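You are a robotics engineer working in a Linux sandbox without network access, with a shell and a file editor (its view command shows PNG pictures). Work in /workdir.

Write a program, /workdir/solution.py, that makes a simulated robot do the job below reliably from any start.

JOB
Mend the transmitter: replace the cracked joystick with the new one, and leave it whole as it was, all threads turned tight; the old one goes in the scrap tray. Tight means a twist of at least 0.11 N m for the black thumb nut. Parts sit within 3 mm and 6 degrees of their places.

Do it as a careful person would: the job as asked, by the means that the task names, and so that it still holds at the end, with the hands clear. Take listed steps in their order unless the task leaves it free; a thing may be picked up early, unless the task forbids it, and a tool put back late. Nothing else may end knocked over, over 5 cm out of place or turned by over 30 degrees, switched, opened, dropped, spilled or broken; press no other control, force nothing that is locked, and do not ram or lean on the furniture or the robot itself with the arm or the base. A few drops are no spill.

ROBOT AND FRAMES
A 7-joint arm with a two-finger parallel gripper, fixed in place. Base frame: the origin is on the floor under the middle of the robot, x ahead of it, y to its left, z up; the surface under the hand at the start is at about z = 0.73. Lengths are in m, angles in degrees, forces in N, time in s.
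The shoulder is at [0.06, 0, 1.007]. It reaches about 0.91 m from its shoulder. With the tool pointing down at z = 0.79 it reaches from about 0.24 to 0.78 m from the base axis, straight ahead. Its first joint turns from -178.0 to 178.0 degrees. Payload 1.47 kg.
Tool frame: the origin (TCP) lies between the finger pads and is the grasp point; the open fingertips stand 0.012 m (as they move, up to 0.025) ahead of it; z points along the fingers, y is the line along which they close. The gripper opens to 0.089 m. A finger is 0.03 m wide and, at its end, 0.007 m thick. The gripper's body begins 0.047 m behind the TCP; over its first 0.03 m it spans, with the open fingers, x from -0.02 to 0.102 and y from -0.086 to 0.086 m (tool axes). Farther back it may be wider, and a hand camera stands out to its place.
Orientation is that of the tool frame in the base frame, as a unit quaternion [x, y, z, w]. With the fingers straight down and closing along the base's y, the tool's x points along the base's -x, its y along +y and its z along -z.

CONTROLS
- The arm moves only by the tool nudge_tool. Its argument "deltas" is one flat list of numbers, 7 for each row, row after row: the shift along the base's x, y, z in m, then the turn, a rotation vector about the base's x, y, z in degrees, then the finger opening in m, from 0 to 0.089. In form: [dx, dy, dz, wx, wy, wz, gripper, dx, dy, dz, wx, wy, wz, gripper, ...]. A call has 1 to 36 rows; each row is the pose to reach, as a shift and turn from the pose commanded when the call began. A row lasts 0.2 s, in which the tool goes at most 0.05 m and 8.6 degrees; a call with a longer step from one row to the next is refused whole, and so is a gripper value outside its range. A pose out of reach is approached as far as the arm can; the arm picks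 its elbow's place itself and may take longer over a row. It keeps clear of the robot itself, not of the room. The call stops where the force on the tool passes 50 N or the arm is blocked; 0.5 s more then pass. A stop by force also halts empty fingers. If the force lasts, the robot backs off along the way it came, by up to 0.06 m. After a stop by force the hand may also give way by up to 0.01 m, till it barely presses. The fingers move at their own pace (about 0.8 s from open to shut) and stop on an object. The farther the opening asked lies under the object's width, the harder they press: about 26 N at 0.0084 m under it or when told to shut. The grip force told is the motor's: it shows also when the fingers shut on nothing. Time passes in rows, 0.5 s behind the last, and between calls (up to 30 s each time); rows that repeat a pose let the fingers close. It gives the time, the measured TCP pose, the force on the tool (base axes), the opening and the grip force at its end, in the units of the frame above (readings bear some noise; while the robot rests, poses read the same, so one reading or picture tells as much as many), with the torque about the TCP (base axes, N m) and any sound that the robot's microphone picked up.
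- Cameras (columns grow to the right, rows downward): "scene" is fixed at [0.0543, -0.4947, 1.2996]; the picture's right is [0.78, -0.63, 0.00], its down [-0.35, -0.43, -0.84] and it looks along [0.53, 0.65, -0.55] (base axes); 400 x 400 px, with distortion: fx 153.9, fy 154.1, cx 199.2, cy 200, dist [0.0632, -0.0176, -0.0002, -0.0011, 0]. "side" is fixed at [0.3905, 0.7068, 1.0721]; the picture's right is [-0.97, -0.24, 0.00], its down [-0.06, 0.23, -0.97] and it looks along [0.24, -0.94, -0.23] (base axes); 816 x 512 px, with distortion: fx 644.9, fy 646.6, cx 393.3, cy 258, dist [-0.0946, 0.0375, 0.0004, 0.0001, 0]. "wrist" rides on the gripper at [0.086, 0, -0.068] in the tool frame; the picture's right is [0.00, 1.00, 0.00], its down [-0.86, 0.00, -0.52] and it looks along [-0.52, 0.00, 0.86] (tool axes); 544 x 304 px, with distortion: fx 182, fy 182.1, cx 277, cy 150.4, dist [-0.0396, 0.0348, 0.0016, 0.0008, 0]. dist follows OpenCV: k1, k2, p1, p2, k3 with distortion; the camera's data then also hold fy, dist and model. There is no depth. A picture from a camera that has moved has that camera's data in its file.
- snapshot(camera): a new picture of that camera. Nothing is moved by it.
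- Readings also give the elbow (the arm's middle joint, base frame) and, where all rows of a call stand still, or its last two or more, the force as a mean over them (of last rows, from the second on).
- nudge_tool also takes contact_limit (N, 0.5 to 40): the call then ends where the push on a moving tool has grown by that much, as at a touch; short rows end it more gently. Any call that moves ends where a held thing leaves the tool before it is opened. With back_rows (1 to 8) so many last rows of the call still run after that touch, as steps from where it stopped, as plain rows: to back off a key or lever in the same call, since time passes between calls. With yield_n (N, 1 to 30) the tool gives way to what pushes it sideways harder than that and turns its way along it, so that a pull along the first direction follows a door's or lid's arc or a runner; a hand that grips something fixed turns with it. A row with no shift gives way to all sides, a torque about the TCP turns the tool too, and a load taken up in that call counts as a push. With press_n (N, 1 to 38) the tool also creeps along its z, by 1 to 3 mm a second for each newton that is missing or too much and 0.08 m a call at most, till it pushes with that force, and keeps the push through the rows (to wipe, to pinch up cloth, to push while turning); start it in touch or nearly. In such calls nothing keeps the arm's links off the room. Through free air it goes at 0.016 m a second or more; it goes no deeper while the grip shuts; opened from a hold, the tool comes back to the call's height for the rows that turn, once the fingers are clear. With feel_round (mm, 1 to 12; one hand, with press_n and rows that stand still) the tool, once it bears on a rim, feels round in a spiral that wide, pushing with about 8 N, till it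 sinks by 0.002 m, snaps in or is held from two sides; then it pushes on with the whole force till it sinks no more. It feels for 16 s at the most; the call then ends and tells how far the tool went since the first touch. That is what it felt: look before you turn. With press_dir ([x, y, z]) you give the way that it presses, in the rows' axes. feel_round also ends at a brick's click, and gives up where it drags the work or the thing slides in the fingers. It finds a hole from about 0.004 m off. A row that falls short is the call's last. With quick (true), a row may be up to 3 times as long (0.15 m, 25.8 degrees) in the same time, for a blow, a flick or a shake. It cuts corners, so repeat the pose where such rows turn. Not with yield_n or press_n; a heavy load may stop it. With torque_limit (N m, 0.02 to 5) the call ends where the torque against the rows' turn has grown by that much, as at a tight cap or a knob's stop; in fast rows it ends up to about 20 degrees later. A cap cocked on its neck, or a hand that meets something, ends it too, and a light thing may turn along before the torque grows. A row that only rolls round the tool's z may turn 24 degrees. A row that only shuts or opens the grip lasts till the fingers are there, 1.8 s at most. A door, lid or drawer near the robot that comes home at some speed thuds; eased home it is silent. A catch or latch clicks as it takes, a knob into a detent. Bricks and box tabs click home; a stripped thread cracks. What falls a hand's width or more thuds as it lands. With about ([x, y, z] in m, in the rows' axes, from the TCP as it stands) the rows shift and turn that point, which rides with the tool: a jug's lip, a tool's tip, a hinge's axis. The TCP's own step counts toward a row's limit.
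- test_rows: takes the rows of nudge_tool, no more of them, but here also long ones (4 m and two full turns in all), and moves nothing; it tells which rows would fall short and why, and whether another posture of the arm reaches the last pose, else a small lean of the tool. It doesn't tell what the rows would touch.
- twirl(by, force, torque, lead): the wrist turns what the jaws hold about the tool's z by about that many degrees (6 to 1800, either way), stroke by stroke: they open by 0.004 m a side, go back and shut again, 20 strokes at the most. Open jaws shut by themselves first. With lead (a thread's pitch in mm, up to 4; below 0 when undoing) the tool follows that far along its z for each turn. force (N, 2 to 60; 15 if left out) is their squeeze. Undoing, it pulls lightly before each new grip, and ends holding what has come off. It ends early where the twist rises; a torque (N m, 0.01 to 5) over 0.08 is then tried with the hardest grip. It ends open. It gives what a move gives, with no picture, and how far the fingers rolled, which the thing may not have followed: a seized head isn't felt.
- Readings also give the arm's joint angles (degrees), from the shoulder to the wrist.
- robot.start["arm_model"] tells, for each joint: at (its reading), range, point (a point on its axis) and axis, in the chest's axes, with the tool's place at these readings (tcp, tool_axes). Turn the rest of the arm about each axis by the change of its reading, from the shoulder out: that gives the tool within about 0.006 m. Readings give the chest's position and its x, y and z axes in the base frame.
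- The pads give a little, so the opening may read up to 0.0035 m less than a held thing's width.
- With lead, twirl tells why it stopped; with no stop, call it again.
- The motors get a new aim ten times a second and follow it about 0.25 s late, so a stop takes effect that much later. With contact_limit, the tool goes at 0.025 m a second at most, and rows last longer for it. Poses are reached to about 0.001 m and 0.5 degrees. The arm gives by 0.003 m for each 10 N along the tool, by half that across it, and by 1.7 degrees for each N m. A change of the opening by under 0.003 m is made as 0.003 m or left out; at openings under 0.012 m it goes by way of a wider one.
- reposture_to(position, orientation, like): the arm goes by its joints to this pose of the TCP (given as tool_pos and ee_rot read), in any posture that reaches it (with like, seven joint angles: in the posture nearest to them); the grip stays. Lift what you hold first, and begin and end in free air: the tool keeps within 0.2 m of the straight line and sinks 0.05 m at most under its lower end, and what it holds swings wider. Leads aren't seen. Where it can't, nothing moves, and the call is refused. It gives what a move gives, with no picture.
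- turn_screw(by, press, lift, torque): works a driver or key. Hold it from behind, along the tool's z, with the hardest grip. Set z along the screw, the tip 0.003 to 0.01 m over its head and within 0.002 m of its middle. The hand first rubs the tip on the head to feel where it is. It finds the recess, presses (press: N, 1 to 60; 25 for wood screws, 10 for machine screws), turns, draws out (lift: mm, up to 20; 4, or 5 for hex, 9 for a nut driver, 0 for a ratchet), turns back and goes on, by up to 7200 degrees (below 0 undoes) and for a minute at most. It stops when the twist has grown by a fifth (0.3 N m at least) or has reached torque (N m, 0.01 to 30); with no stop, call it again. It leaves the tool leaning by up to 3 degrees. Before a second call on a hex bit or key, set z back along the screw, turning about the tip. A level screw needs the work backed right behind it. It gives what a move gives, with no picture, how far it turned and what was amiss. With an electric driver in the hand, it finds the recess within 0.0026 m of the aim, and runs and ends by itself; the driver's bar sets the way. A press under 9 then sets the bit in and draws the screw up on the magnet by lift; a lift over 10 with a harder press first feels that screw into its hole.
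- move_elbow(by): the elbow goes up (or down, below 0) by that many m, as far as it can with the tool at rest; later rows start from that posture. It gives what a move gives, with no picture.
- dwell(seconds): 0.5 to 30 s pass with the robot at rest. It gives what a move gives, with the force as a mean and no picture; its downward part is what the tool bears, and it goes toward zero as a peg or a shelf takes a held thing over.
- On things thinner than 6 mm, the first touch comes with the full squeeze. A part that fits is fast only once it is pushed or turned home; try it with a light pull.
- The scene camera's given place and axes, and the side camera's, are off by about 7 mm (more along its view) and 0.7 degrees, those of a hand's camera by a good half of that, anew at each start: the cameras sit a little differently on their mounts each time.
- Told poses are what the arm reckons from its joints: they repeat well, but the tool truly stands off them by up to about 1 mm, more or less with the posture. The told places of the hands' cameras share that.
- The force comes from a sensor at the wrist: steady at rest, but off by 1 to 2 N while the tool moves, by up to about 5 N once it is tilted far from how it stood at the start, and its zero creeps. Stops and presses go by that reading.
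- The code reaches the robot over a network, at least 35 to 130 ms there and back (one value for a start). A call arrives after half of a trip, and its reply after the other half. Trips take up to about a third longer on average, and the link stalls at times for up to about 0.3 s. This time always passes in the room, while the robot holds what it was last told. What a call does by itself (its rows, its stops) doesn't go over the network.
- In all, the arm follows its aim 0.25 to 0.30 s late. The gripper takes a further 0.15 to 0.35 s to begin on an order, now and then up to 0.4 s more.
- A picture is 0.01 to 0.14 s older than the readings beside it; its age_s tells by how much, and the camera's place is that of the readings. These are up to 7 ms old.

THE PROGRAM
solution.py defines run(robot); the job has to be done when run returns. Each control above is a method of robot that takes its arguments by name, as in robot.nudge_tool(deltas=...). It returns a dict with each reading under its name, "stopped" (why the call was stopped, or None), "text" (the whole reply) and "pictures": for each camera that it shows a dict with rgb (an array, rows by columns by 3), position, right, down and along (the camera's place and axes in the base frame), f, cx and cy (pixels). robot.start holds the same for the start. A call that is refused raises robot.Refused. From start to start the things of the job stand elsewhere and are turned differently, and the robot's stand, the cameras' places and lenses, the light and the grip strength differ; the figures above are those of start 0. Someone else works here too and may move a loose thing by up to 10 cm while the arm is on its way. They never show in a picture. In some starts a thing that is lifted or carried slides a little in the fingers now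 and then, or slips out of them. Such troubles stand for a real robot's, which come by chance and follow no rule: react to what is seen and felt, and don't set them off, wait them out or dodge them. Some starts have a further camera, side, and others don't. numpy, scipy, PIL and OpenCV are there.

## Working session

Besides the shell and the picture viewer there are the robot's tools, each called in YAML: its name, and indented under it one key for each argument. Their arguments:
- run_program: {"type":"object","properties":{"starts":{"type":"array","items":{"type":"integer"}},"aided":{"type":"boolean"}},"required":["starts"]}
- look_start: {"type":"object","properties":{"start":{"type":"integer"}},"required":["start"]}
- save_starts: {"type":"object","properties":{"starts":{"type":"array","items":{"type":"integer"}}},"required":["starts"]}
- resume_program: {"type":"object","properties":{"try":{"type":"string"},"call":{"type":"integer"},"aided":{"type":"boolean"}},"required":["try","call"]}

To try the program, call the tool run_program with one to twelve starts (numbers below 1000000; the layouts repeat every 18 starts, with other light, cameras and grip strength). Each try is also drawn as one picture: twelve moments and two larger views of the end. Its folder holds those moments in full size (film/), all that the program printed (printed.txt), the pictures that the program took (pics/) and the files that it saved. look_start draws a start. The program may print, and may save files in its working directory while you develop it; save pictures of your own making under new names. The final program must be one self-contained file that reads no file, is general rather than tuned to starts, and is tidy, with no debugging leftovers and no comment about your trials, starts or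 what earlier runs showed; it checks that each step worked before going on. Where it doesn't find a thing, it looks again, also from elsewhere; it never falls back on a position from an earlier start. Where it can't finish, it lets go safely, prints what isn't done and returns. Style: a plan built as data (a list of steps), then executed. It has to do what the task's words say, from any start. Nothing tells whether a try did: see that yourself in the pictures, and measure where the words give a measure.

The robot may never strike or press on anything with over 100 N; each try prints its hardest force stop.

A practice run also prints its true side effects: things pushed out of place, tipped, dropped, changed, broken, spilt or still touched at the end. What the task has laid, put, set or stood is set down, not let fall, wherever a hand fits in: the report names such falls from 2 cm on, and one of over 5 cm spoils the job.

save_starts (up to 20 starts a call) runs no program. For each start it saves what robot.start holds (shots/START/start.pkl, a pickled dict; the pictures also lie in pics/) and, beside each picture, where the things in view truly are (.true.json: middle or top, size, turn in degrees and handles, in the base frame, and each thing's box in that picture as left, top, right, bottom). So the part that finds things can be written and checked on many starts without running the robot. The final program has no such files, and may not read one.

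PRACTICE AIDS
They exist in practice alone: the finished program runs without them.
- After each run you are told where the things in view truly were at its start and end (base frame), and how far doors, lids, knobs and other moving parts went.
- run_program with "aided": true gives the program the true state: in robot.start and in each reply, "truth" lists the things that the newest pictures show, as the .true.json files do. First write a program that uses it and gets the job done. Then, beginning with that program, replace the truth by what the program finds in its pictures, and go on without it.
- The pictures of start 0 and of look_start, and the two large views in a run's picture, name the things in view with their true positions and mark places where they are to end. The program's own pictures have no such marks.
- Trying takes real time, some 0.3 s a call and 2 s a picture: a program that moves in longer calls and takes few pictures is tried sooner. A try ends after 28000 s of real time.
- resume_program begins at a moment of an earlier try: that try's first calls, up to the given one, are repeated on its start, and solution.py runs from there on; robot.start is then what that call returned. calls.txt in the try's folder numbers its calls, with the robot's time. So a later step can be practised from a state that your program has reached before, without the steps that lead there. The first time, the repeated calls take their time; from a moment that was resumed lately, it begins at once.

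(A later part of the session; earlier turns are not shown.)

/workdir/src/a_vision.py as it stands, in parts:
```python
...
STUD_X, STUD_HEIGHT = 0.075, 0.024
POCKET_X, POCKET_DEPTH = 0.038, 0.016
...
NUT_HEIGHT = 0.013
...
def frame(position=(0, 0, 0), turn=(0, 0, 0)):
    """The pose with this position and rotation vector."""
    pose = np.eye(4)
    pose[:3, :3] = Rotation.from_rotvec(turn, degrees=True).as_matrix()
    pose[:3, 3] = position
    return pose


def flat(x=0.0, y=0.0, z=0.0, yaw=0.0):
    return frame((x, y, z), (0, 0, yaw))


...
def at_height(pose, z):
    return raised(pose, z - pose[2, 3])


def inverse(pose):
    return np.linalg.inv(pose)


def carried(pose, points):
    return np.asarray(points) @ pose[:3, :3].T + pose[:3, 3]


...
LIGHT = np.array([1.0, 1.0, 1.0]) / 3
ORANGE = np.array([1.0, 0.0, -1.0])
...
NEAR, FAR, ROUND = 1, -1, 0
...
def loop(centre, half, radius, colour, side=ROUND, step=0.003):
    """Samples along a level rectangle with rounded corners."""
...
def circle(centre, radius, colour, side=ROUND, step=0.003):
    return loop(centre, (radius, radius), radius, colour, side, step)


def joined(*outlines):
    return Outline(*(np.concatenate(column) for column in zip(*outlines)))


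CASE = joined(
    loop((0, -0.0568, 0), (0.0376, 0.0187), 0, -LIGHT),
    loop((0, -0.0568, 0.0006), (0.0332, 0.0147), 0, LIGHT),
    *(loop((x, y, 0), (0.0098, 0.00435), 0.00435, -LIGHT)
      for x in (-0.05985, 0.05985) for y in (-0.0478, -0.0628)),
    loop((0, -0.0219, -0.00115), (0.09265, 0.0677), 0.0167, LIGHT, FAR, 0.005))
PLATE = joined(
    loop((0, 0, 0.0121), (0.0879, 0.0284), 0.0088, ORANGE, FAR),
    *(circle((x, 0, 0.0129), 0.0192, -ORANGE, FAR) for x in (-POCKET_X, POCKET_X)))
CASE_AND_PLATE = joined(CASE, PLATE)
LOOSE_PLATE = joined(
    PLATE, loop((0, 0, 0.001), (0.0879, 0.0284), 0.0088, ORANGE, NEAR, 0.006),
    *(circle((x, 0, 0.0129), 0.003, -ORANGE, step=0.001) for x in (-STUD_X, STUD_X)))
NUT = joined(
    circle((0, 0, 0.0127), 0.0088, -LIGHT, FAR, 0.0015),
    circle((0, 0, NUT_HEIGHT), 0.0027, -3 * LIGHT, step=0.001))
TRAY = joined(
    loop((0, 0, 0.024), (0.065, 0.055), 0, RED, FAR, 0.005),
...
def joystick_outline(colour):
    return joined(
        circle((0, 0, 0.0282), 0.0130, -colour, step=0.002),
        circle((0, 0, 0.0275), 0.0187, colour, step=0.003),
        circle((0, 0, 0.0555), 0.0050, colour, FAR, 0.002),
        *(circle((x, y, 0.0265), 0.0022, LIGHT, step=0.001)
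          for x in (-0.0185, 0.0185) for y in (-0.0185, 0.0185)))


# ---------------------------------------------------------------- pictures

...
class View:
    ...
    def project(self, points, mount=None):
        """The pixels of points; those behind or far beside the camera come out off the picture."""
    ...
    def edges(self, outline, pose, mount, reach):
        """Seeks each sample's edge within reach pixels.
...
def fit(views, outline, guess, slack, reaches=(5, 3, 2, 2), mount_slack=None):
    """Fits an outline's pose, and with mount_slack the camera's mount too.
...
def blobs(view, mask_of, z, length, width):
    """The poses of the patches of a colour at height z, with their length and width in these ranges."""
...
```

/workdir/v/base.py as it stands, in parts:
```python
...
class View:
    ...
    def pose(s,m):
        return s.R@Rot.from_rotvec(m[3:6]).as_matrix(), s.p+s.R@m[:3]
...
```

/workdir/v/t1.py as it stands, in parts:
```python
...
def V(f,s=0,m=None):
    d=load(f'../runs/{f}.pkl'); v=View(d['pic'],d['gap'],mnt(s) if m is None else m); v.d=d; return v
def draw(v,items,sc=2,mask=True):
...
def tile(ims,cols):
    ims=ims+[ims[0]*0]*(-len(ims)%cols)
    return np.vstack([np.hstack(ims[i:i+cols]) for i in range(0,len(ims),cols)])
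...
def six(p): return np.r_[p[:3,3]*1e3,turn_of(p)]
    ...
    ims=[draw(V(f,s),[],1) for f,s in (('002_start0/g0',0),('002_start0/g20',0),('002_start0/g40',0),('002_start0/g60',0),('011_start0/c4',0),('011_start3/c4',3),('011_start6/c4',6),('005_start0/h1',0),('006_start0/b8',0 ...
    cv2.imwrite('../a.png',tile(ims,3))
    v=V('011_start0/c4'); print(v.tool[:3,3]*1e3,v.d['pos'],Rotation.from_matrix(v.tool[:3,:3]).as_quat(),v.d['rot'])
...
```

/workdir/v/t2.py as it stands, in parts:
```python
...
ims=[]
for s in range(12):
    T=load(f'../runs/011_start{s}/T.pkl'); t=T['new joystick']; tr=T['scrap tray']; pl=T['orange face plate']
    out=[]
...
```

```bash
cd /workdir && python - <<'E'
s=open('src/a_vision.py').read()
a=s.index('        circle((0, 0, 0.0282)'); b=s.index('# ---------------------------------------------------------------- pictures')
s=s[:a]+'''        circle((0, 0, 0.0288), 0.0130, -colour, step=0.002),
        circle((0, 0, 0.0288), 0.0186, colour, step=0.003),
        circle((0, 0, 0.0556), 0.0045, colour, FAR, 0.0015),
        *(circle((x, y, 0.0264), 0.0021, LIGHT, step=0.0012)
          for x in (-0.0184, 0.0184) for y in (-0.0184, 0.0184)))


'''+s[b:]
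open('src/a_vision.py','w').write(s)
E
cd v && sed -i "s/tr=T\['scrap tray'\]/tr={'centre':T['scrap tray inside']['top']}/; s/for s in range(12):/for s in (9,10,11,0,1,2):/; s/if s<6:/if 1:/" t2.py && python t2.py | cut -c1-230
```

```text
9 [np.float64(0.35), np.float64(0.93)] [1.24 4.11] ['0.91@1', '0.66@233'] ['T0.79@2'] [np.float64(0.35), np.float64(0.93)] [-1.9   3.87] ['0.94@0', '0.61@253'] ['T0.89@2']
      [ 0.72 -1.51 -0.86 -0.2  -0.35  0.02] 1.0 [ 1.   -0.55 -0.43 -0.12 -0.89  0.02] 0.93
10 [np.float64(0.42), np.float64(0.95)] [1.87 3.61] ['0.94@2', '0.70@228'] ['T0.77@1'] [np.float64(0.36), np.float64(0.95)] [-2.65  3.3 ] ['1.00@1', '0.64@247'] ['T0.98@0']
      [-0.35  0.06 -0.88  0.41 -0.3  -0.22] 1.0 [-0.6   0.63 -0.78  0.77 -0.72 -0.55] 0.96
11 [np.float64(0.29), np.float64(0.93)] [9.5 1.5] ['0.75@1', '0.45@334'] ['T0.69@1'] [np.float64(0.29), np.float64(0.9)] [8.86 4.93] ['0.89@0', '0.64@353'] ['T1.00@2']
      [ 0.08 -0.22 -0.2  -0.54  0.25  0.32] 1.0 [ 0.7  -0.05 -0.1  -0.68 -0.12  0.33] 0.94
0 [np.float64(0.34), np.float64(0.95)] [ 2.58 -3.58] ['0.80@1', '0.58@239'] ['T0.91@1'] [np.float64(0.33), np.float64(0.94)] [ 4.54 -1.05] ['0.82@2', '0.56@259'] ['T0.82@1']
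      [ 0.48  0.03 -0.15  0.22  0.15  0.01] 1.0 [ 0.28 -0.2  -0.39  0.62 -0.35 -0.23] 0.97
1 [np.float64(0.35), np.float64(0.93)] [4.89 1.12] ['0.99@6', '0.63@351'] ['T0.93@2'] [np.float64(0.35), np.float64(0.94)] [2.42 4.71] ['0.91@1', '0.66@371'] ['T0.98@2']
      [ 0.87  2.39 -0.18  0.58 -0.12  0.19] 1.0 [ 0.2   1.82 -0.71  0.51  0.38  0.17] 0.95
2 [np.float64(0.35), np.float64(0.95)] [-2.46 -4.36] ['0.95@7', '0.61@215'] ['T0.81@0'] [np.float64(0.34), np.float64(0.94)] [ 1.47 -3.26] ['1.00@8', '0.65@234'] ['T0.95@1']
      [0.5  0.57 0.5  0.2  0.09 0.07] 1.0 [ 1.12  0.06 -0.46 -0.55 -0.3   0.01] 0.97
006_start0/b5 [ 0.51  0.01 -0.77  0.04  0.2  -0.04] 0.8368794326241135
006_start0/b8 [ 0.64 -0.02 -0.68 -0.06  0.01  0.03] 0.8652482269503546
006_start0/b9 [ 0.61 -0.03 -0.69 -0.08  0.06  0.05] 0.8581560283687943
006_start0/a2 [ 0.6  -0.03  0.38 -0.17 -0.09  0.16] 0.7142857142857143
006_start0/a4 [ 1.02 -0.08  0.65 -0.26 -0.39  0.2 ] 0.7194244604316546
005_start0/h0 [-2.52 -0.01 -2.75  0.08 -2.87  0.  ] 1.0 [([0.62, 0.065, 0.84], 0), ([0.622, -0.085, 0.789], 0)] [618.21  64.68 830.38]
005_start0/h1 [-2.15 -0.03 -2.27  0.2  -2.13  0.  ] 1.0 [([0.459, 0.06, 0.743], 0), ([0.622, -0.085, 0.789], 0)] [457.29  60.11 733.8 ]
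007_start0/b1 [-1.07  0.03 -1.92 -0.1  -2.27 -0.  ] 0.9705882352941176 [([0.46, 0.06, 0.737], 0), ([0.461, -0.06, 0.736], 0)] [458.23  59.79 727.81]
007_start0/b2 [-1.45 -0.13 -2.4  -0.04 -3.62 -0.  ] 0.9705882352941176 [([0.622, 0.064, 0.805], 0), ([0.461, -0.06, 0.736], 0)] [619.42  64.11 795.52]
005_start0/h3 [ 0.81  0.01 -0.01 -0.   -0.    0.  ] 0.7142857142857143
005_start0/p8 [-0.5  -0.53 -0.01 -0.   -0.   -0.  ] 0.7317073170731707
005_start0/p8 [-0.28  0.48 -0.01  0.   -0.    0.  ] 0.8095238095238095
007_start0/b0 [ 0.71  0.37 -0.01  0.   -0.    0.  ] 0.7380952380952381
007_start0/b0 [ 0.23 -0.27  0.    0.   -0.    0.  ] 0.95
005_start0/p4 [ 0.09  0.19 -0.44 -1.65 -0.02  0.03] 0.6804123711340206
007_start0/a2 [-0.11  0.45 -0.81 -0.8  -0.17  0.26] 0.6666666666666666
005_start0/p5 [ 0.29  0.01 -0.34 -1.08  0.15 -0.04] 0.6391752577319587
[380.66 -10.54 729.96   0.17   0.29  89.84] 0.736318407960199 [{'name': 'orange face plate', 'centre': [0.381, -0.01, 0.745], 'size': [0.176, 0.057, 0.031], 'yaw': -90.0, 'tilt': 0, 'foot_top_z': [0.73, 0.761]}]
```

View /workdir/a.png

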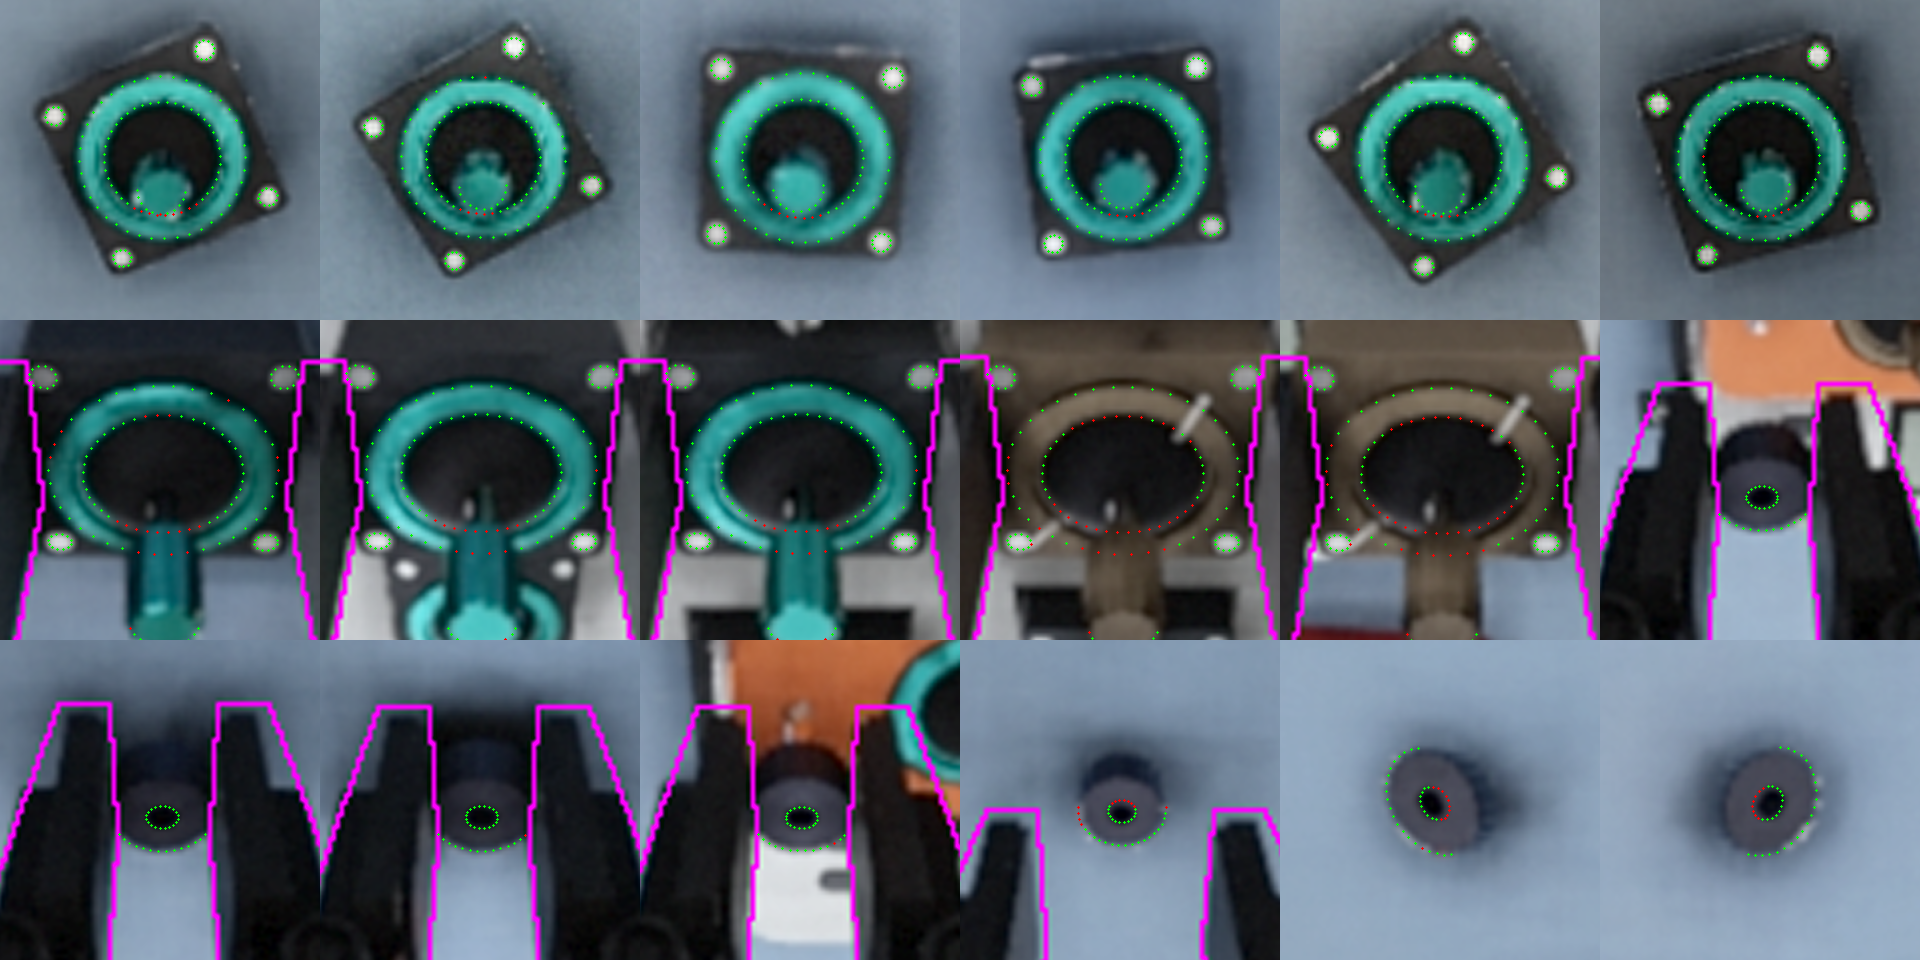

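```bash
cd /workdir && python - <<'E'
s=open('src/a_vision.py').read()
s=s.replace("0.0192, -ORANGE, FAR) for x","0.0192, -ORANGE, NEAR) for x")
s=s.replace("""    *(circle((x, 0, 0.0129), 0.003, -ORANGE, step=0.001) for x in (-STUD_X, STUD_X)))""","""    *(circle((x, 0, 0), 0.0192, -ORANGE, FAR) for x in (-POCKET_X, POCKET_X)),
    *(circle((x, 0, 0.0129), 0.003, -ORANGE, step=0.0012) for x in (-STUD_X, STUD_X)))""")
open('src/a_vision.py','w').write(s)
E
cd v && cat > t4.py <<'E'
from t1 import *
from scipy.optimize import least_squares
def mk(d): return joined(circle((0,0,d[0]),.0085,-LIGHT,FAR,.0015),circle((0,0,.013),.0023,-3*LIGHT,step=.001))
o=mk([.013]); n0=len(circle((0,0,0),.0085,LIGHT,step=.0015).points); gid=(np.arange(len(o.points))>=n0)*1
data=[]
for n in ('005_start0/h3','005_start0/p8','007_start0/b0','007_start0/b1','005_start0/h2','005_start0/p7','006_start0/a2','006_start0/b8','006_start0/b9'):
    v=V(n)
    for c in ((.46,.06),(.461,-.06)):
        f=fit([v],o,flat(*c,.73),(.004,.004,1e-5,.01,.01,.01))
        if f.score>.7: data.append((v,f.pose)); print(n,six(f.pose)[:2],round(f.score,2))
E=[]
for v,p in data:
    P,px,nn,real=v.edges(o,p,v.mount,2); idx=[np.argmin(np.linalg.norm(o.points-a,axis=1)) for a in P]; E.append((np.array(idx)[real],px[real],nn[real]))
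def res(x):
    P=mk(x[:1]*1e-3).points+o.normals*(x[1:3]*1e-3)[gid][:,None]; out=[]
    for k,((v,p),(i,px,nn)) in enumerate(zip(data,E)):
        e=x[3+2*k:5+2*k]; out.append(np.sum((v.project(carried(p@flat(e[0]*1e-3,e[1]*1e-3),P[i]))-px)*nn,1))
    return np.concatenate(out)
r=least_squares(res,np.r_[13,0,0,np.zeros(2*len(data))],loss='cauchy',f_scale=.3,max_nfev=25)
print(r.x[:3],np.median(np.abs(r.fun)))
o=o._replace(points=mk(r.x[:1]*1e-3).points+o.normals*(r.x[1:3]*1e-3)[gid][:,None])
for n in ('005_start0/h0','005_start0/h1','007_start0/b1','007_start0/b2'):
    v=V(n); g=v.tool@frame((0,0,.028),(180,0,0))
    for sl in ((.003,.0005,.003,1,5,.01),(.003,.0005,1e-5,1,.1,.01)):
        f=fit([v],o,g,sl); print(n,six(inverse(g)@f.pose),round(f.score,2),f.pose[:3,3]*1e3)
ims=[]
for n in ('005_start0/p4','007_start0/a2','005_start0/p5'):
    v=V(n); g=v.tool@frame((0,0,.0405),(180,0,0))@flat(yaw=-90); f=fit([v],LOOSE_PLATE,g,(.001,.004,.004,8,2,2)); print(n,six(inverse(g)@f.pose),f.score); ims.append(draw(v,[(LOOSE_PLATE,f.pose)],3)[330:720,400:1260])
v=V('005_start0/p8'); c=blobs(v,is_orange,.743,(.14,.22),(.04,.085)); f=fit([v],LOOSE_PLATE,at_height(c[0],.73),(.005,.005,.001,.3,.3,3)); print(six(f.pose),f.score); ims.append(draw(v,[(LOOSE_PLATE,f.pose)],3)[230:620,400:1260])
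cv2.imwrite('../a.png',tile(ims,2))
E
python t4.py
```

```text
005_start0/h3 [460.54  60.  ] 0.92
005_start0/p8 [459.5   59.84] 0.89
005_start0/p8 [460.7  -59.85] 1.0
007_start0/b0 [460.37  60.32] 0.94
007_start0/b0 [461.17 -60.37] 0.8
007_start0/b1 [460.14  59.88] 0.97
007_start0/b1 [460.74 -60.35] 0.89
005_start0/h2 [460.11  60.17] 0.97
005_start0/p7 [459.62  59.75] 0.74
005_start0/p7 [460.72 -60.01] 0.83
006_start0/a2 [460.8   59.86] 0.94
006_start0/a2 [461.34 -60.3 ] 1.0
006_start0/b8 [460.3  60. ] 1.0
006_start0/b8 [461.3  -60.71] 1.0
006_start0/b9 [460.7   59.96] 0.97
006_start0/b9 [461.04 -60.24] 1.0
[12.69 -0.17  0.08] 0.13300520221066403
005_start0/h0 [-1.34 -0.01 -0.93  0.12  0.11 -0.  ] 1.0 [619.38  64.69 832.2 ]
005_start0/h0 [-0.36 -0.01 -0.    0.12 -0.   -0.  ] 1.0 [620.36  64.71 833.13]
005_start0/h1 [-0.66 -0.02 -0.2   0.17  0.69 -0.  ] 1.0 [458.78  60.11 735.87]
005_start0/h1 [-0.35 -0.02  0.    0.17  0.    0.  ] 1.0 [459.09  60.11 736.07]
007_start0/b1 [ 0.56  0.02  0.3  -0.07  0.27  0.  ] 0.93 [459.85  59.78 730.04]
007_start0/b1 [ 0.29  0.01  0.   -0.08  0.   -0.  ] 0.93 [459.59  59.77 729.74]
007_start0/b2 [-0.13 -0.06 -0.53 -0.05 -0.91 -0.  ] 0.97 [620.74  64.2  797.39]
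007_start0/b2 [ 0.28 -0.07 -0.   -0.06 -0.    0.  ] 0.97 [621.15  64.19 797.92]
005_start0/p4 [ 0.11 -0.24 -0.19 -0.06 -0.03  0.14] 0.5155555555555555
007_start0/a2 [ 0.02  0.17 -0.69 -0.13 -0.07  0.05] 0.5486725663716814
005_start0/p5 [ 0.09  0.04 -0.31 -1.29 -0.02  0.12] 0.6383928571428571
[380.59 -10.54 730.05  -0.     0.16  89.96] 0.6422413793103449
```

View /workdir/a.png

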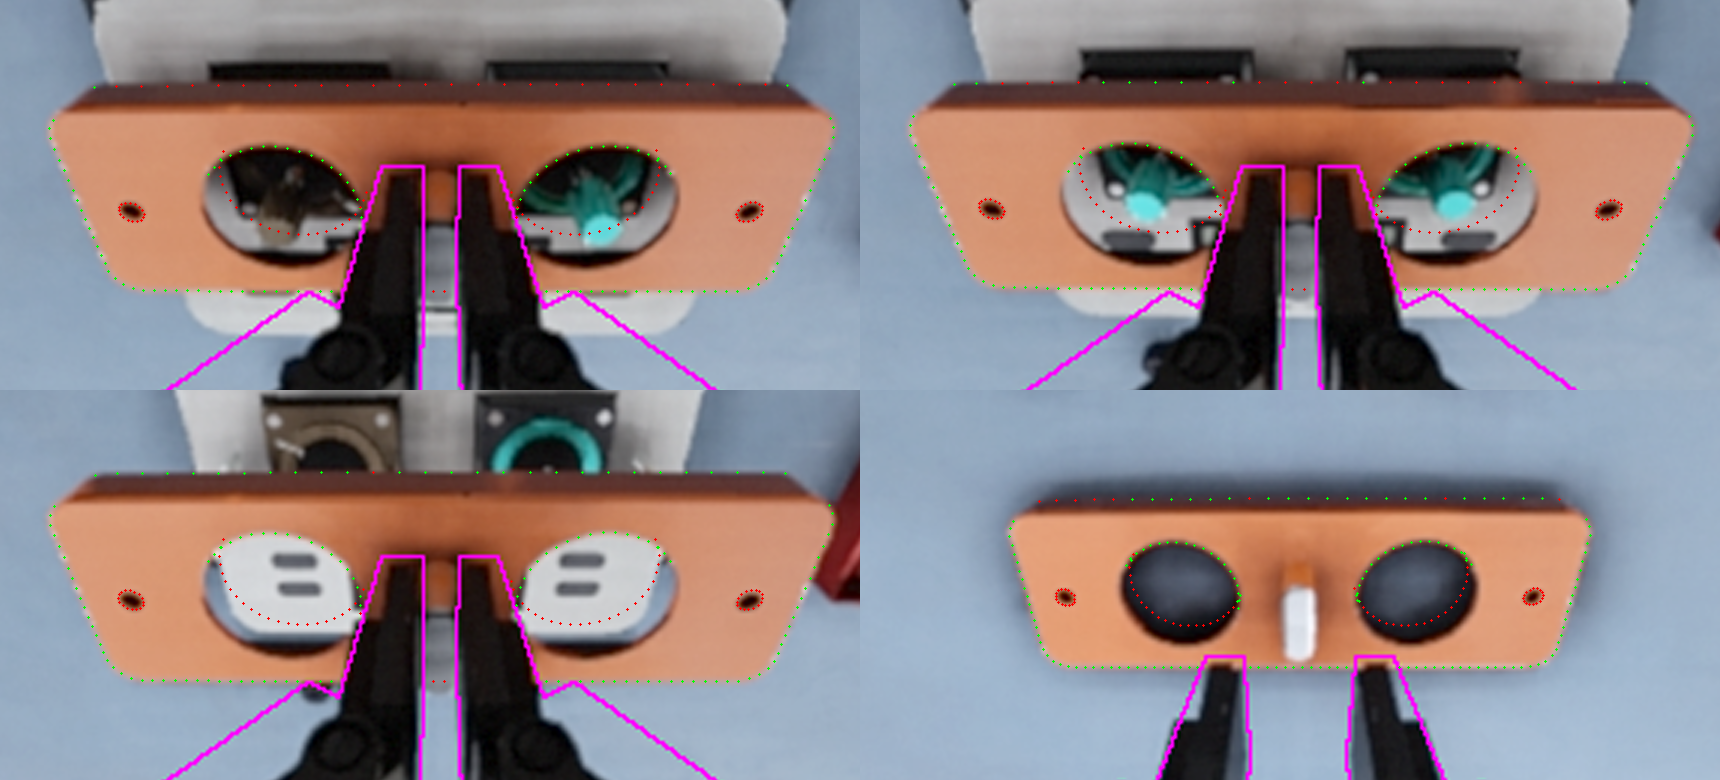

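```bash
cd /workdir && python - <<'E'
s=open('src/a_vision.py').read()
a=s.index('PLATE = joined('); b=s.index('TRAY = joined(')
s=s[:a]+'''PLATE = joined(
    loop((0, 0, 0.0121), (0.0879, 0.0284), 0.0088, ORANGE, FAR),
    *(circle((x, 0, 0.0129), 0.0192, -ORANGE) for x in (-POCKET_X, POCKET_X)))
CASE_AND_PLATE = joined(CASE, PLATE)
LOOSE_PLATE = joined(
    PLATE, *(circle((x, 0, 0.0129), 0.0023, -ORANGE, step=0.0012) for x in (-STUD_X, STUD_X)))
NUT = joined(
    circle((0, 0, 0.0127), 0.00833, -LIGHT, FAR, 0.0015),
    circle((0, 0, NUT_HEIGHT), 0.00238, -3 * LIGHT, step=0.001))
'''+s[b:]
open('src/a_vision.py','w').write(s)
E
grep -n -i -A1 "tw" runs/005_start0/printed.txt | cut -c1-330 | head -14; echo; cut -c1-330 runs/007_start0/printed.txt | tail -22; echo; cut -c1-300 runs/010_start0/printed.txt | tail -22; ls runs/011_start0/pics | head -4; cat runs/011_start0/pics/$(ls runs/011_start0/pics | grep json | tail -1) | head -c 600
```

```text
17:12 twirl KEYS ['stopped', 'text', 'time_s', 'tool_pos', 'ee_rot', 'contact_force', 'mean force', 'ft_torque', 'finger_gap', 'grasp_force', 'joint angles', 'elbow', 'chest position', 'chest axes', 'fingers rolled', 'strokes', 'truth', 'pictures'] [] 
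18- time_s: 304.9
--
33:13 twirl KEYS ['stopped', 'text', 'time_s', 'tool_pos', 'ee_rot', 'contact_force', 'mean force', 'ft_torque', 'finger_gap', 'grasp_force', 'joint angles', 'elbow', 'chest position', 'chest axes', 'fingers rolled', 'strokes', 'truth', 'pictures'] [] 
34- time_s: 380.7
--
49:14 twirl KEYS ['stopped', 'text', 'time_s', 'tool_pos', 'ee_rot', 'contact_force', 'ft_torque', 'finger_gap', 'grasp_force', 'joint angles', 'elbow', 'chest position', 'chest axes', 'fingers rolled', 'strokes', 'truth', 'pictures'] [] 
50- time_s: 426.0

fingers rolled: 900.0
strokes: 6
     black thumb nut [0.622, 0.065, 0.79] -90.0 0 [0.783, 0.796]
     black thumb nut [0.461, -0.06, 0.736] -95.0 0 [0.73, 0.743]
22 twirl KEYS ['stopped', 'text', 'time_s', 'tool_pos', 'ee_rot', 'contact_force', 'mean force', 'ft_torque', 'finger_gap', 'grasp_force', 'joint angles', 'elbow', 'chest position', 'chest axes', 'fingers rolled', 'strokes', 'truth', 'pictures'] [] 
 time_s: 723.8
tool_pos: [0.6214, 0.0646, 0.8115]
ee_rot: [0.903, -0.429, -0.004, -0.007]
contact_force: [0.4, 0.1, 0.2]
mean force: [0.22, 0.15, 0.16]
ft_torque: [-0.04, 0.05, 0.03]
finger_gap: 0.0279
grasp_force: 0.1
joint angles: [12.6, 29.1, -7.2, 104.6, 6.2, 46.7, 53.0]
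elbow: [0.245, 0.0349, 1.2381]
chest position: [0.0001, 0.0001, 1.007]
chest axes: [[1.0, 0.0, 0.0], [0.0, 1.0, 0.0], [0.0, 0.0, 1.0]]
fingers rolled: 204.0
strokes: 4
stopped: the twist at the wrist rose to the torque asked for
     black thumb nut [0.622, 0.065, 0.789] 61.0 0 [0.783, 0.796]
     black thumb nut [0.461, -0.06, 0.736] -95.0 0 [0.73, 0.743]

     black thumb nut [0.461, -0.06, 0.736] -95.0 0 [0.73, 0.743]
     grey transmitter [0.616, -0.01, 0.765] -91.0 0 [0.736, 0.794]
5 twirl 0.30 t 808.6 p [0.6221, 0.0654, 0.8121] yaw -62.3 F [-0.1, 0.3, 0.2] T [-0.07, -0.02, 0.02] gap 0.026 0.2 j [14.7, 29.3, -9.4, 104.4, 7.9, 46.8, 63.3]  
[('fingers rolled', 180.0), ('strokes', 3)]
     black thumb nut [0.623, 0.065, 0.789] 49.0 0 [0.783, 0.796]
     black thumb nut [0.461, -0.06, 0.736] -95.0 0 [0.73, 0.743]
     grey transmitter [0.616, -0.01, 0.765] -91.0 0 [0.736, 0.794]
6 twirl 0.40 t 828.0 p [0.6223, 0.065, 0.8118] yaw -62.3 F [0.0, 0.2, -0.5] T [-0.06, -0.01, 0.03] gap 0.026 0.0 j [14.5, 29.3, -9.4, 104.5, 8.2, 46.7, 63.0]  
[('fingers rolled', 180.0), ('strokes', 3)]
     black thumb nut [0.623, 0.065, 0.789] 48.0 0 [0.783, 0.796]
     black thumb nut [0.461, -0.06, 0.736] -95.0 0 [0.73, 0.743]
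     grey transmitter [0.616, -0.01, 0.765] -91.0 0 [0.736, 0.794]
7 twirl 0.60 t 846.4 p [0.6224, 0.0651, 0.8122] yaw -62.4 F [-0.5, 0.3, -0.3] T [-0.07, -0.09, 0.03] gap 0.026 0.0 j [14.4, 29.6, -9.3, 103.9, 8.3, 47.5, 62.9]  
[('fingers rolled', 180.0), ('strokes', 3)]
     black thumb nut [0.623, 0.065, 0.789] 47.0 0 [0.783, 0.796]
     black thumb nut [0.461, -0.06, 0.736] -95.0 0 [0.73, 0.743]
     grey transmitter [0.616, -0.01, 0.765] -91.0 0 [0.736, 0.794]
8 twirl 1.00 t 864.6 p [0.6223, 0.0651, 0.8123] yaw -62.4 F [0.0, 0.0, 0.0] T [-0.03, -0.02, 0.02] gap 0.026 0.0 j [14.5, 29.6, -9.5, 103.9, 8.3, 47.5, 63.0]  
[('fingers rolled', 180.0), ('strokes', 3)]
     black thumb nut [0.623, 0.065, 0.789] 46.0 0 [0.783, 0.796]
     black thumb nut [0.461, -0.06, 0.736] -95.0 0 [0.73, 0.743]
     grey transmitter [0.616, -0.01, 0.765] -90.0 0 [0.736, 0.794]
000_scene.json
000_scene.png
000_side.json
000_side.png
{"position": [0.5738, -0.2598, 0.9726], "right": [-0.4484, -0.8939, -0.0022], "down": [-0.8775, 0.4397, 0.1916], "along": [-0.1704, 0.0878, -0.9814], "f": 182.0, "cx": 277.0, "cy": 150.4, "fy": 182.1, "dist": [-0.0396, 0.0348, 0.0016, 0.0008, 0], "model": "radial", "age_s": 0.038}
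```

```bash
cd /workdir && sed -n 17,75p runs/005_start0/printed.txt | grep -E "time_s|tool_pos|ee_rot|gap|joint|rolled|strokes|stopped|nut" | cut -c1-150 | head -32; echo ....; sed -n 1,12p runs/010_start0/printed.txt | grep -v "black\|grey" | cut -c1-260; echo ....; grep -v "black\|grey" runs/009_start0/printed.txt | cut -c1-200 | head -24
```

```text
12 twirl KEYS ['stopped', 'text', 'time_s', 'tool_pos', 'ee_rot', 'contact_force', 'mean force', 'ft_torque', 'finger_gap', 'grasp_force', 'joint angl
 time_s: 304.9
tool_pos: [0.6224, -0.0847, 0.8126]
ee_rot: [0.0, 1.0, -0.002, 0.008]
finger_gap: 0.0279
joint angles: [-36.5, 33.2, 31.9, 104.0, -22.8, 48.3, -173.7]
fingers rolled: -900.0
strokes: 6
     black thumb nut [0.622, -0.085, 0.791] 90.0 0 [0.785, 0.798]
13 twirl KEYS ['stopped', 'text', 'time_s', 'tool_pos', 'ee_rot', 'contact_force', 'mean force', 'ft_torque', 'finger_gap', 'grasp_force', 'joint angl
 time_s: 380.7
tool_pos: [0.621, -0.0852, 0.8156]
ee_rot: [-0.003, 1.0, 0.004, 0.007]
finger_gap: 0.0279
joint angles: [-36.8, 32.7, 31.9, 104.1, -21.7, 48.7, -175.0]
fingers rolled: -900.0
strokes: 6
     black thumb nut [0.621, -0.085, 0.793] -93.0 0 [0.787, 0.8]
14 twirl KEYS ['stopped', 'text', 'time_s', 'tool_pos', 'ee_rot', 'contact_force', 'ft_torque', 'finger_gap', 'grasp_force', 'joint angles', 'elbow', 
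 time_s: 426.0
tool_pos: [0.6204, -0.0852, 0.8222]
ee_rot: [-0.002, 1.0, 0.007, 0.01]
finger_gap: 0.0181
joint angles: [-37.4, 31.9, 32.4, 104.3, -20.7, 48.9, -175.6]
fingers rolled: -540.0
strokes: 4
stopped: it has come off its thread and is still held
     black thumb nut [0.621, -0.085, 0.8] 85.0 2 [0.793, 0.807]
15 rel t 427.9 p [0.62, -0.0857, 0.8619] yaw -179.8 F [-0.3, 0.3, -0.2] T [-0.07, -0.05, 0.0] gap 0.0181 26.0 j [-41.7, 29.3, 37.9, 102.6, -20.6, 54.3
16 rel t 430.6 p [0.6203, -0.0852, 0.8617] yaw 0.2 F [0.0, 0.2, -0.2] T [-0.05, -0.01, 0.01] gap 0.0181 26.0 j [-13.3, 25.4, 5.7, 101.0, -4.1, 54.7, -
17 go t 432.4 p [0.4599, -0.0598, 0.8595] yaw -0.2 F [0.0, 0.2, -0.4] T [-0.04, -0.02, 0.01] gap 0.0181 25.9 j [-14.5, -3.0, 6.0, 139.6, 0.3, 43.4, -8
18 go t 434.1 p [0.4603, -0.0606, 0.7654] yaw 0.3 F [-0.1, 0.0, 0.1] T [-0.02, -0.02, 0.01] gap 0.0181 25.8 j [-14.3, 10.9, 5.4, 142.9, -2.1, 26.0, -7
....
1 twirl 0.15 t 736.0 p [0.622, 0.0641, 0.8116] yaw -55.2 F [0.5, 0.2, -0.4] T [-0.06, 0.06, 0.03] gap 0.026 0.1 j [13.4, 29.3, -8.0, 104.4, 6.6, 46.8, 57.0] STOP the twist at the wrist rose to the torque asked for
[('fingers rolled', 1.0), ('strokes', 2)]
2 twirl 0.20 t 748.6 p [0.6227, 0.0646, 0.8116] yaw -60.8 F [0.3, 0.0, 0.0] T [-0.03, 0.03, 0.03] gap 0.026 0.2 j [14.3, 29.4, -9.0, 104.3, 7.2, 46.9, 62.3] STOP the twist at the wrist rose to the torque asked for
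[('fingers rolled', 1.0), ('strokes', 2)]
3 twirl 0.20 t 761.1 p [0.6223, 0.065, 0.8116] yaw -63.1 F [0.4, 0.5, -0.1] T [-0.1, 0.04, 0.03] gap 0.026 0.0 j [14.8, 29.4, -9.5, 104.4, 7.4, 46.8, 64.5] STOP the twist at the wrist rose to the torque asked for
[('fingers rolled', 1.0), ('strokes', 2)]
....
1 rel t 725.2 p [0.6216, 0.0644, 0.8116] yaw -50.8 F [0.3, 0.1, 0.1] T [-0.05, 0.04, 0.03] gap 0.0279 0.1 j [12.6, 29.1, -7.2, 104.6, 6.2, 46.7, 53.0]  
2 rel t 726.8 p [0.6216, 0.0644, 0.8116] yaw -50.9 F [0.4, 0.1, 0.2] T [0.0, 0.01, 0.05] gap 0.0167 25.5 j [12.6, 29.1, -7.2, 104.6, 6.1, 46.7, 53.0]  
back
3 rel t 727.8 p [0.6216, 0.0644, 0.8116] yaw -46.0 F [1.2, 0.9, 0.1] T [-0.13, 0.15, -0.06] gap 0.0167 26.1 j [11.9, 29.2, -6.3, 104.4, 5.5, 46.9, 48.6]  
4 rel t 728.8 p [0.6217, 0.0644, 0.8116] yaw -40.7 F [0.0, -0.1, 0.5] T [-0.07, 0.06, -0.02] gap 0.0167 25.7 j [11.0, 29.2, -5.3, 104.3, 4.9, 47.0, 43.7]  
5 rel t 729.8 p [0.6217, 0.0644, 0.8116] yaw -35.7 F [0.7, 0.1, 0.3] T [-0.07, 0.09, 0.02] gap 0.0167 25.8 j [10.3, 29.2, -4.5, 104.1, 4.2, 47.2, 39.2]  
6 rel t 730.8 p [0.6217, 0.0645, 0.8116] yaw -30.8 F [-0.1, 0.0, 0.1] T [-0.01, -0.02, -0.03] gap 0.0167 25.7 j [9.5, 29.2, -3.6, 104.1, 3.6, 47.2, 34.7]  
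7 rel t 731.8 p [0.6218, 0.0645, 0.8116] yaw -25.7 F [0.7, 0.7, -0.1] T [-0.09, 0.01, 0.0] gap 0.0167 26.1 j [8.7, 29.2, -2.7, 104.0, 2.9, 47.3, 30.1]  
8 rel t 732.9 p [0.6218, 0.0646, 0.8116] yaw -20.6 F [0.8, 0.1, 0.1] T [0.01, 0.06, 0.0] gap 0.0167 26.0 j [8.0, 29.3, -1.8, 103.9, 2.2, 47.4, 25.5]  
fwd
9 rel t 733.9 p [0.6217, 0.0644, 0.8116] yaw -25.5 F [-0.4, -0.3, 0.1] T [0.04, -0.01, 0.05] gap 0.0167 25.6 j [8.6, 29.0, -2.6, 104.4, 3.1, 46.8, 29.8]  
10 rel t 734.9 p [0.6217, 0.0644, 0.8116] yaw -30.7 F [0.1, -0.1, 0.0] T [-0.04, 0.02, 0.03] gap 0.0167 25.9 j [9.4, 29.0, -3.5, 104.5, 3.6, 46.7, 34.5]  
11 rel t 736.0 p [0.6217, 0.0644, 0.8116] yaw -35.6 F [-0.2, 0.5, 0.2] T [-0.06, 0.02, 0.06] gap 0.0167 26.1 j [10.3, 29.0, -4.5, 104.5, 4.2, 46.7, 39.1]  
12 rel t 737.0 p [0.6217, 0.0644, 0.8116] yaw -40.3 F [0.9, -0.1, 0.0] T [-0.04, 0.02, 0.08] gap 0.0163 26.4 j [11.1, 29.0, -5.4, 104.6, 4.7, 46.5, 43.5]  
13 rel t 738.0 p [0.6217, 0.0644, 0.8116] yaw -45.5 F [-0.7, 0.6, 0.8] T [-0.11, 0.03, 0.1] gap 0.0167 26.2 j [11.9, 29.1, -6.3, 104.6, 5.3, 46.6, 48.3]  
14 rel t 739.0 p [0.6218, 0.0644, 0.8116] yaw -50.3 F [1.4, 0.1, -0.3] T [-0.12, -0.09, 0.11] gap 0.0167 26.3 j [12.8, 29.1, -7.2, 104.7, 5.9, 46.5, 52.7]  
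15 rel t 740.1 p [0.622, 0.0645, 0.8116] yaw -55.3 F [-0.3, 0.3, 0.6] T [-0.08, -0.01, 0.18] gap 0.0167 25.5 j [13.6, 29.2, -8.1, 104.6, 6.4, 46.5, 57.4]  
16 rel t 741.1 p [0.6221, 0.0646, 0.8115] yaw -60.3 F [-0.2, 0.3, 0.8] T [-0.09, 0.1, 0.15] gap 0.0167 25.7 j [14.4, 29.2, -9.0, 104.7, 7.0, 46.4, 62.0]  
17 rel t 742.1 p [0.6221, 0.0648, 0.8115] yaw -65.2 F [0.7, 0.6, 0.5] T [0.0, 0.07, 0.16] gap 0.0173 25.9 j [15.0, 29.0, -9.8, 105.1, 8.0, 45.9, 66.1]  
18 rel t 743.2 p [0.622, 0.065, 0.8115] yaw -70.4 F [2.2, 2.0, 0.0] T [-0.02, 0.1, 0.15] gap 0.0177 25.8 j [15.9, 29.0, -10.7, 105.3, 8.6, 45.7, 70.9]  
19 rel t 744.2 p [0.6221, 0.0653, 0.8114] yaw -75.5 F [2.9, 1.9, -0.1] T [-0.02, -0.02, 0.2] gap 0.0181 25.9 j [17.0, 29.1, -11.8, 105.2, 8.9, 45.9, 76.0]  
20 rel t 745.2 p [0.6222, 0.0649, 0.8114] yaw -80.5 F [3.6, 2.0, -0.1] T [-0.06, 0.09, 0.15] gap 0.0181 25.6 j [17.5, 29.2, -12.6, 105.2, 9.9, 45.9, 80.2]  
21 rel t 746.2 p [0.622, 0.0646, 0.8115] yaw -85.4 F [2.1, 2.0, 0.2] T [-0.1, -0.08, 0.1] gap 0.0181 26.0 j [18.3, 29.2, -13.5, 105.4, 10.5, 45.7, 84.7]  
22 rel t 747.3 p [0.6219, 0.0642, 0.8115] yaw -90.5 F [0.2, -0.1, 0.2] T [-0.04, 0.04, 0.04] gap 0.0177 25.8 j [19.3, 29.4, -14.6, 105.2, 10.8, 46.0, 89.6]  
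```

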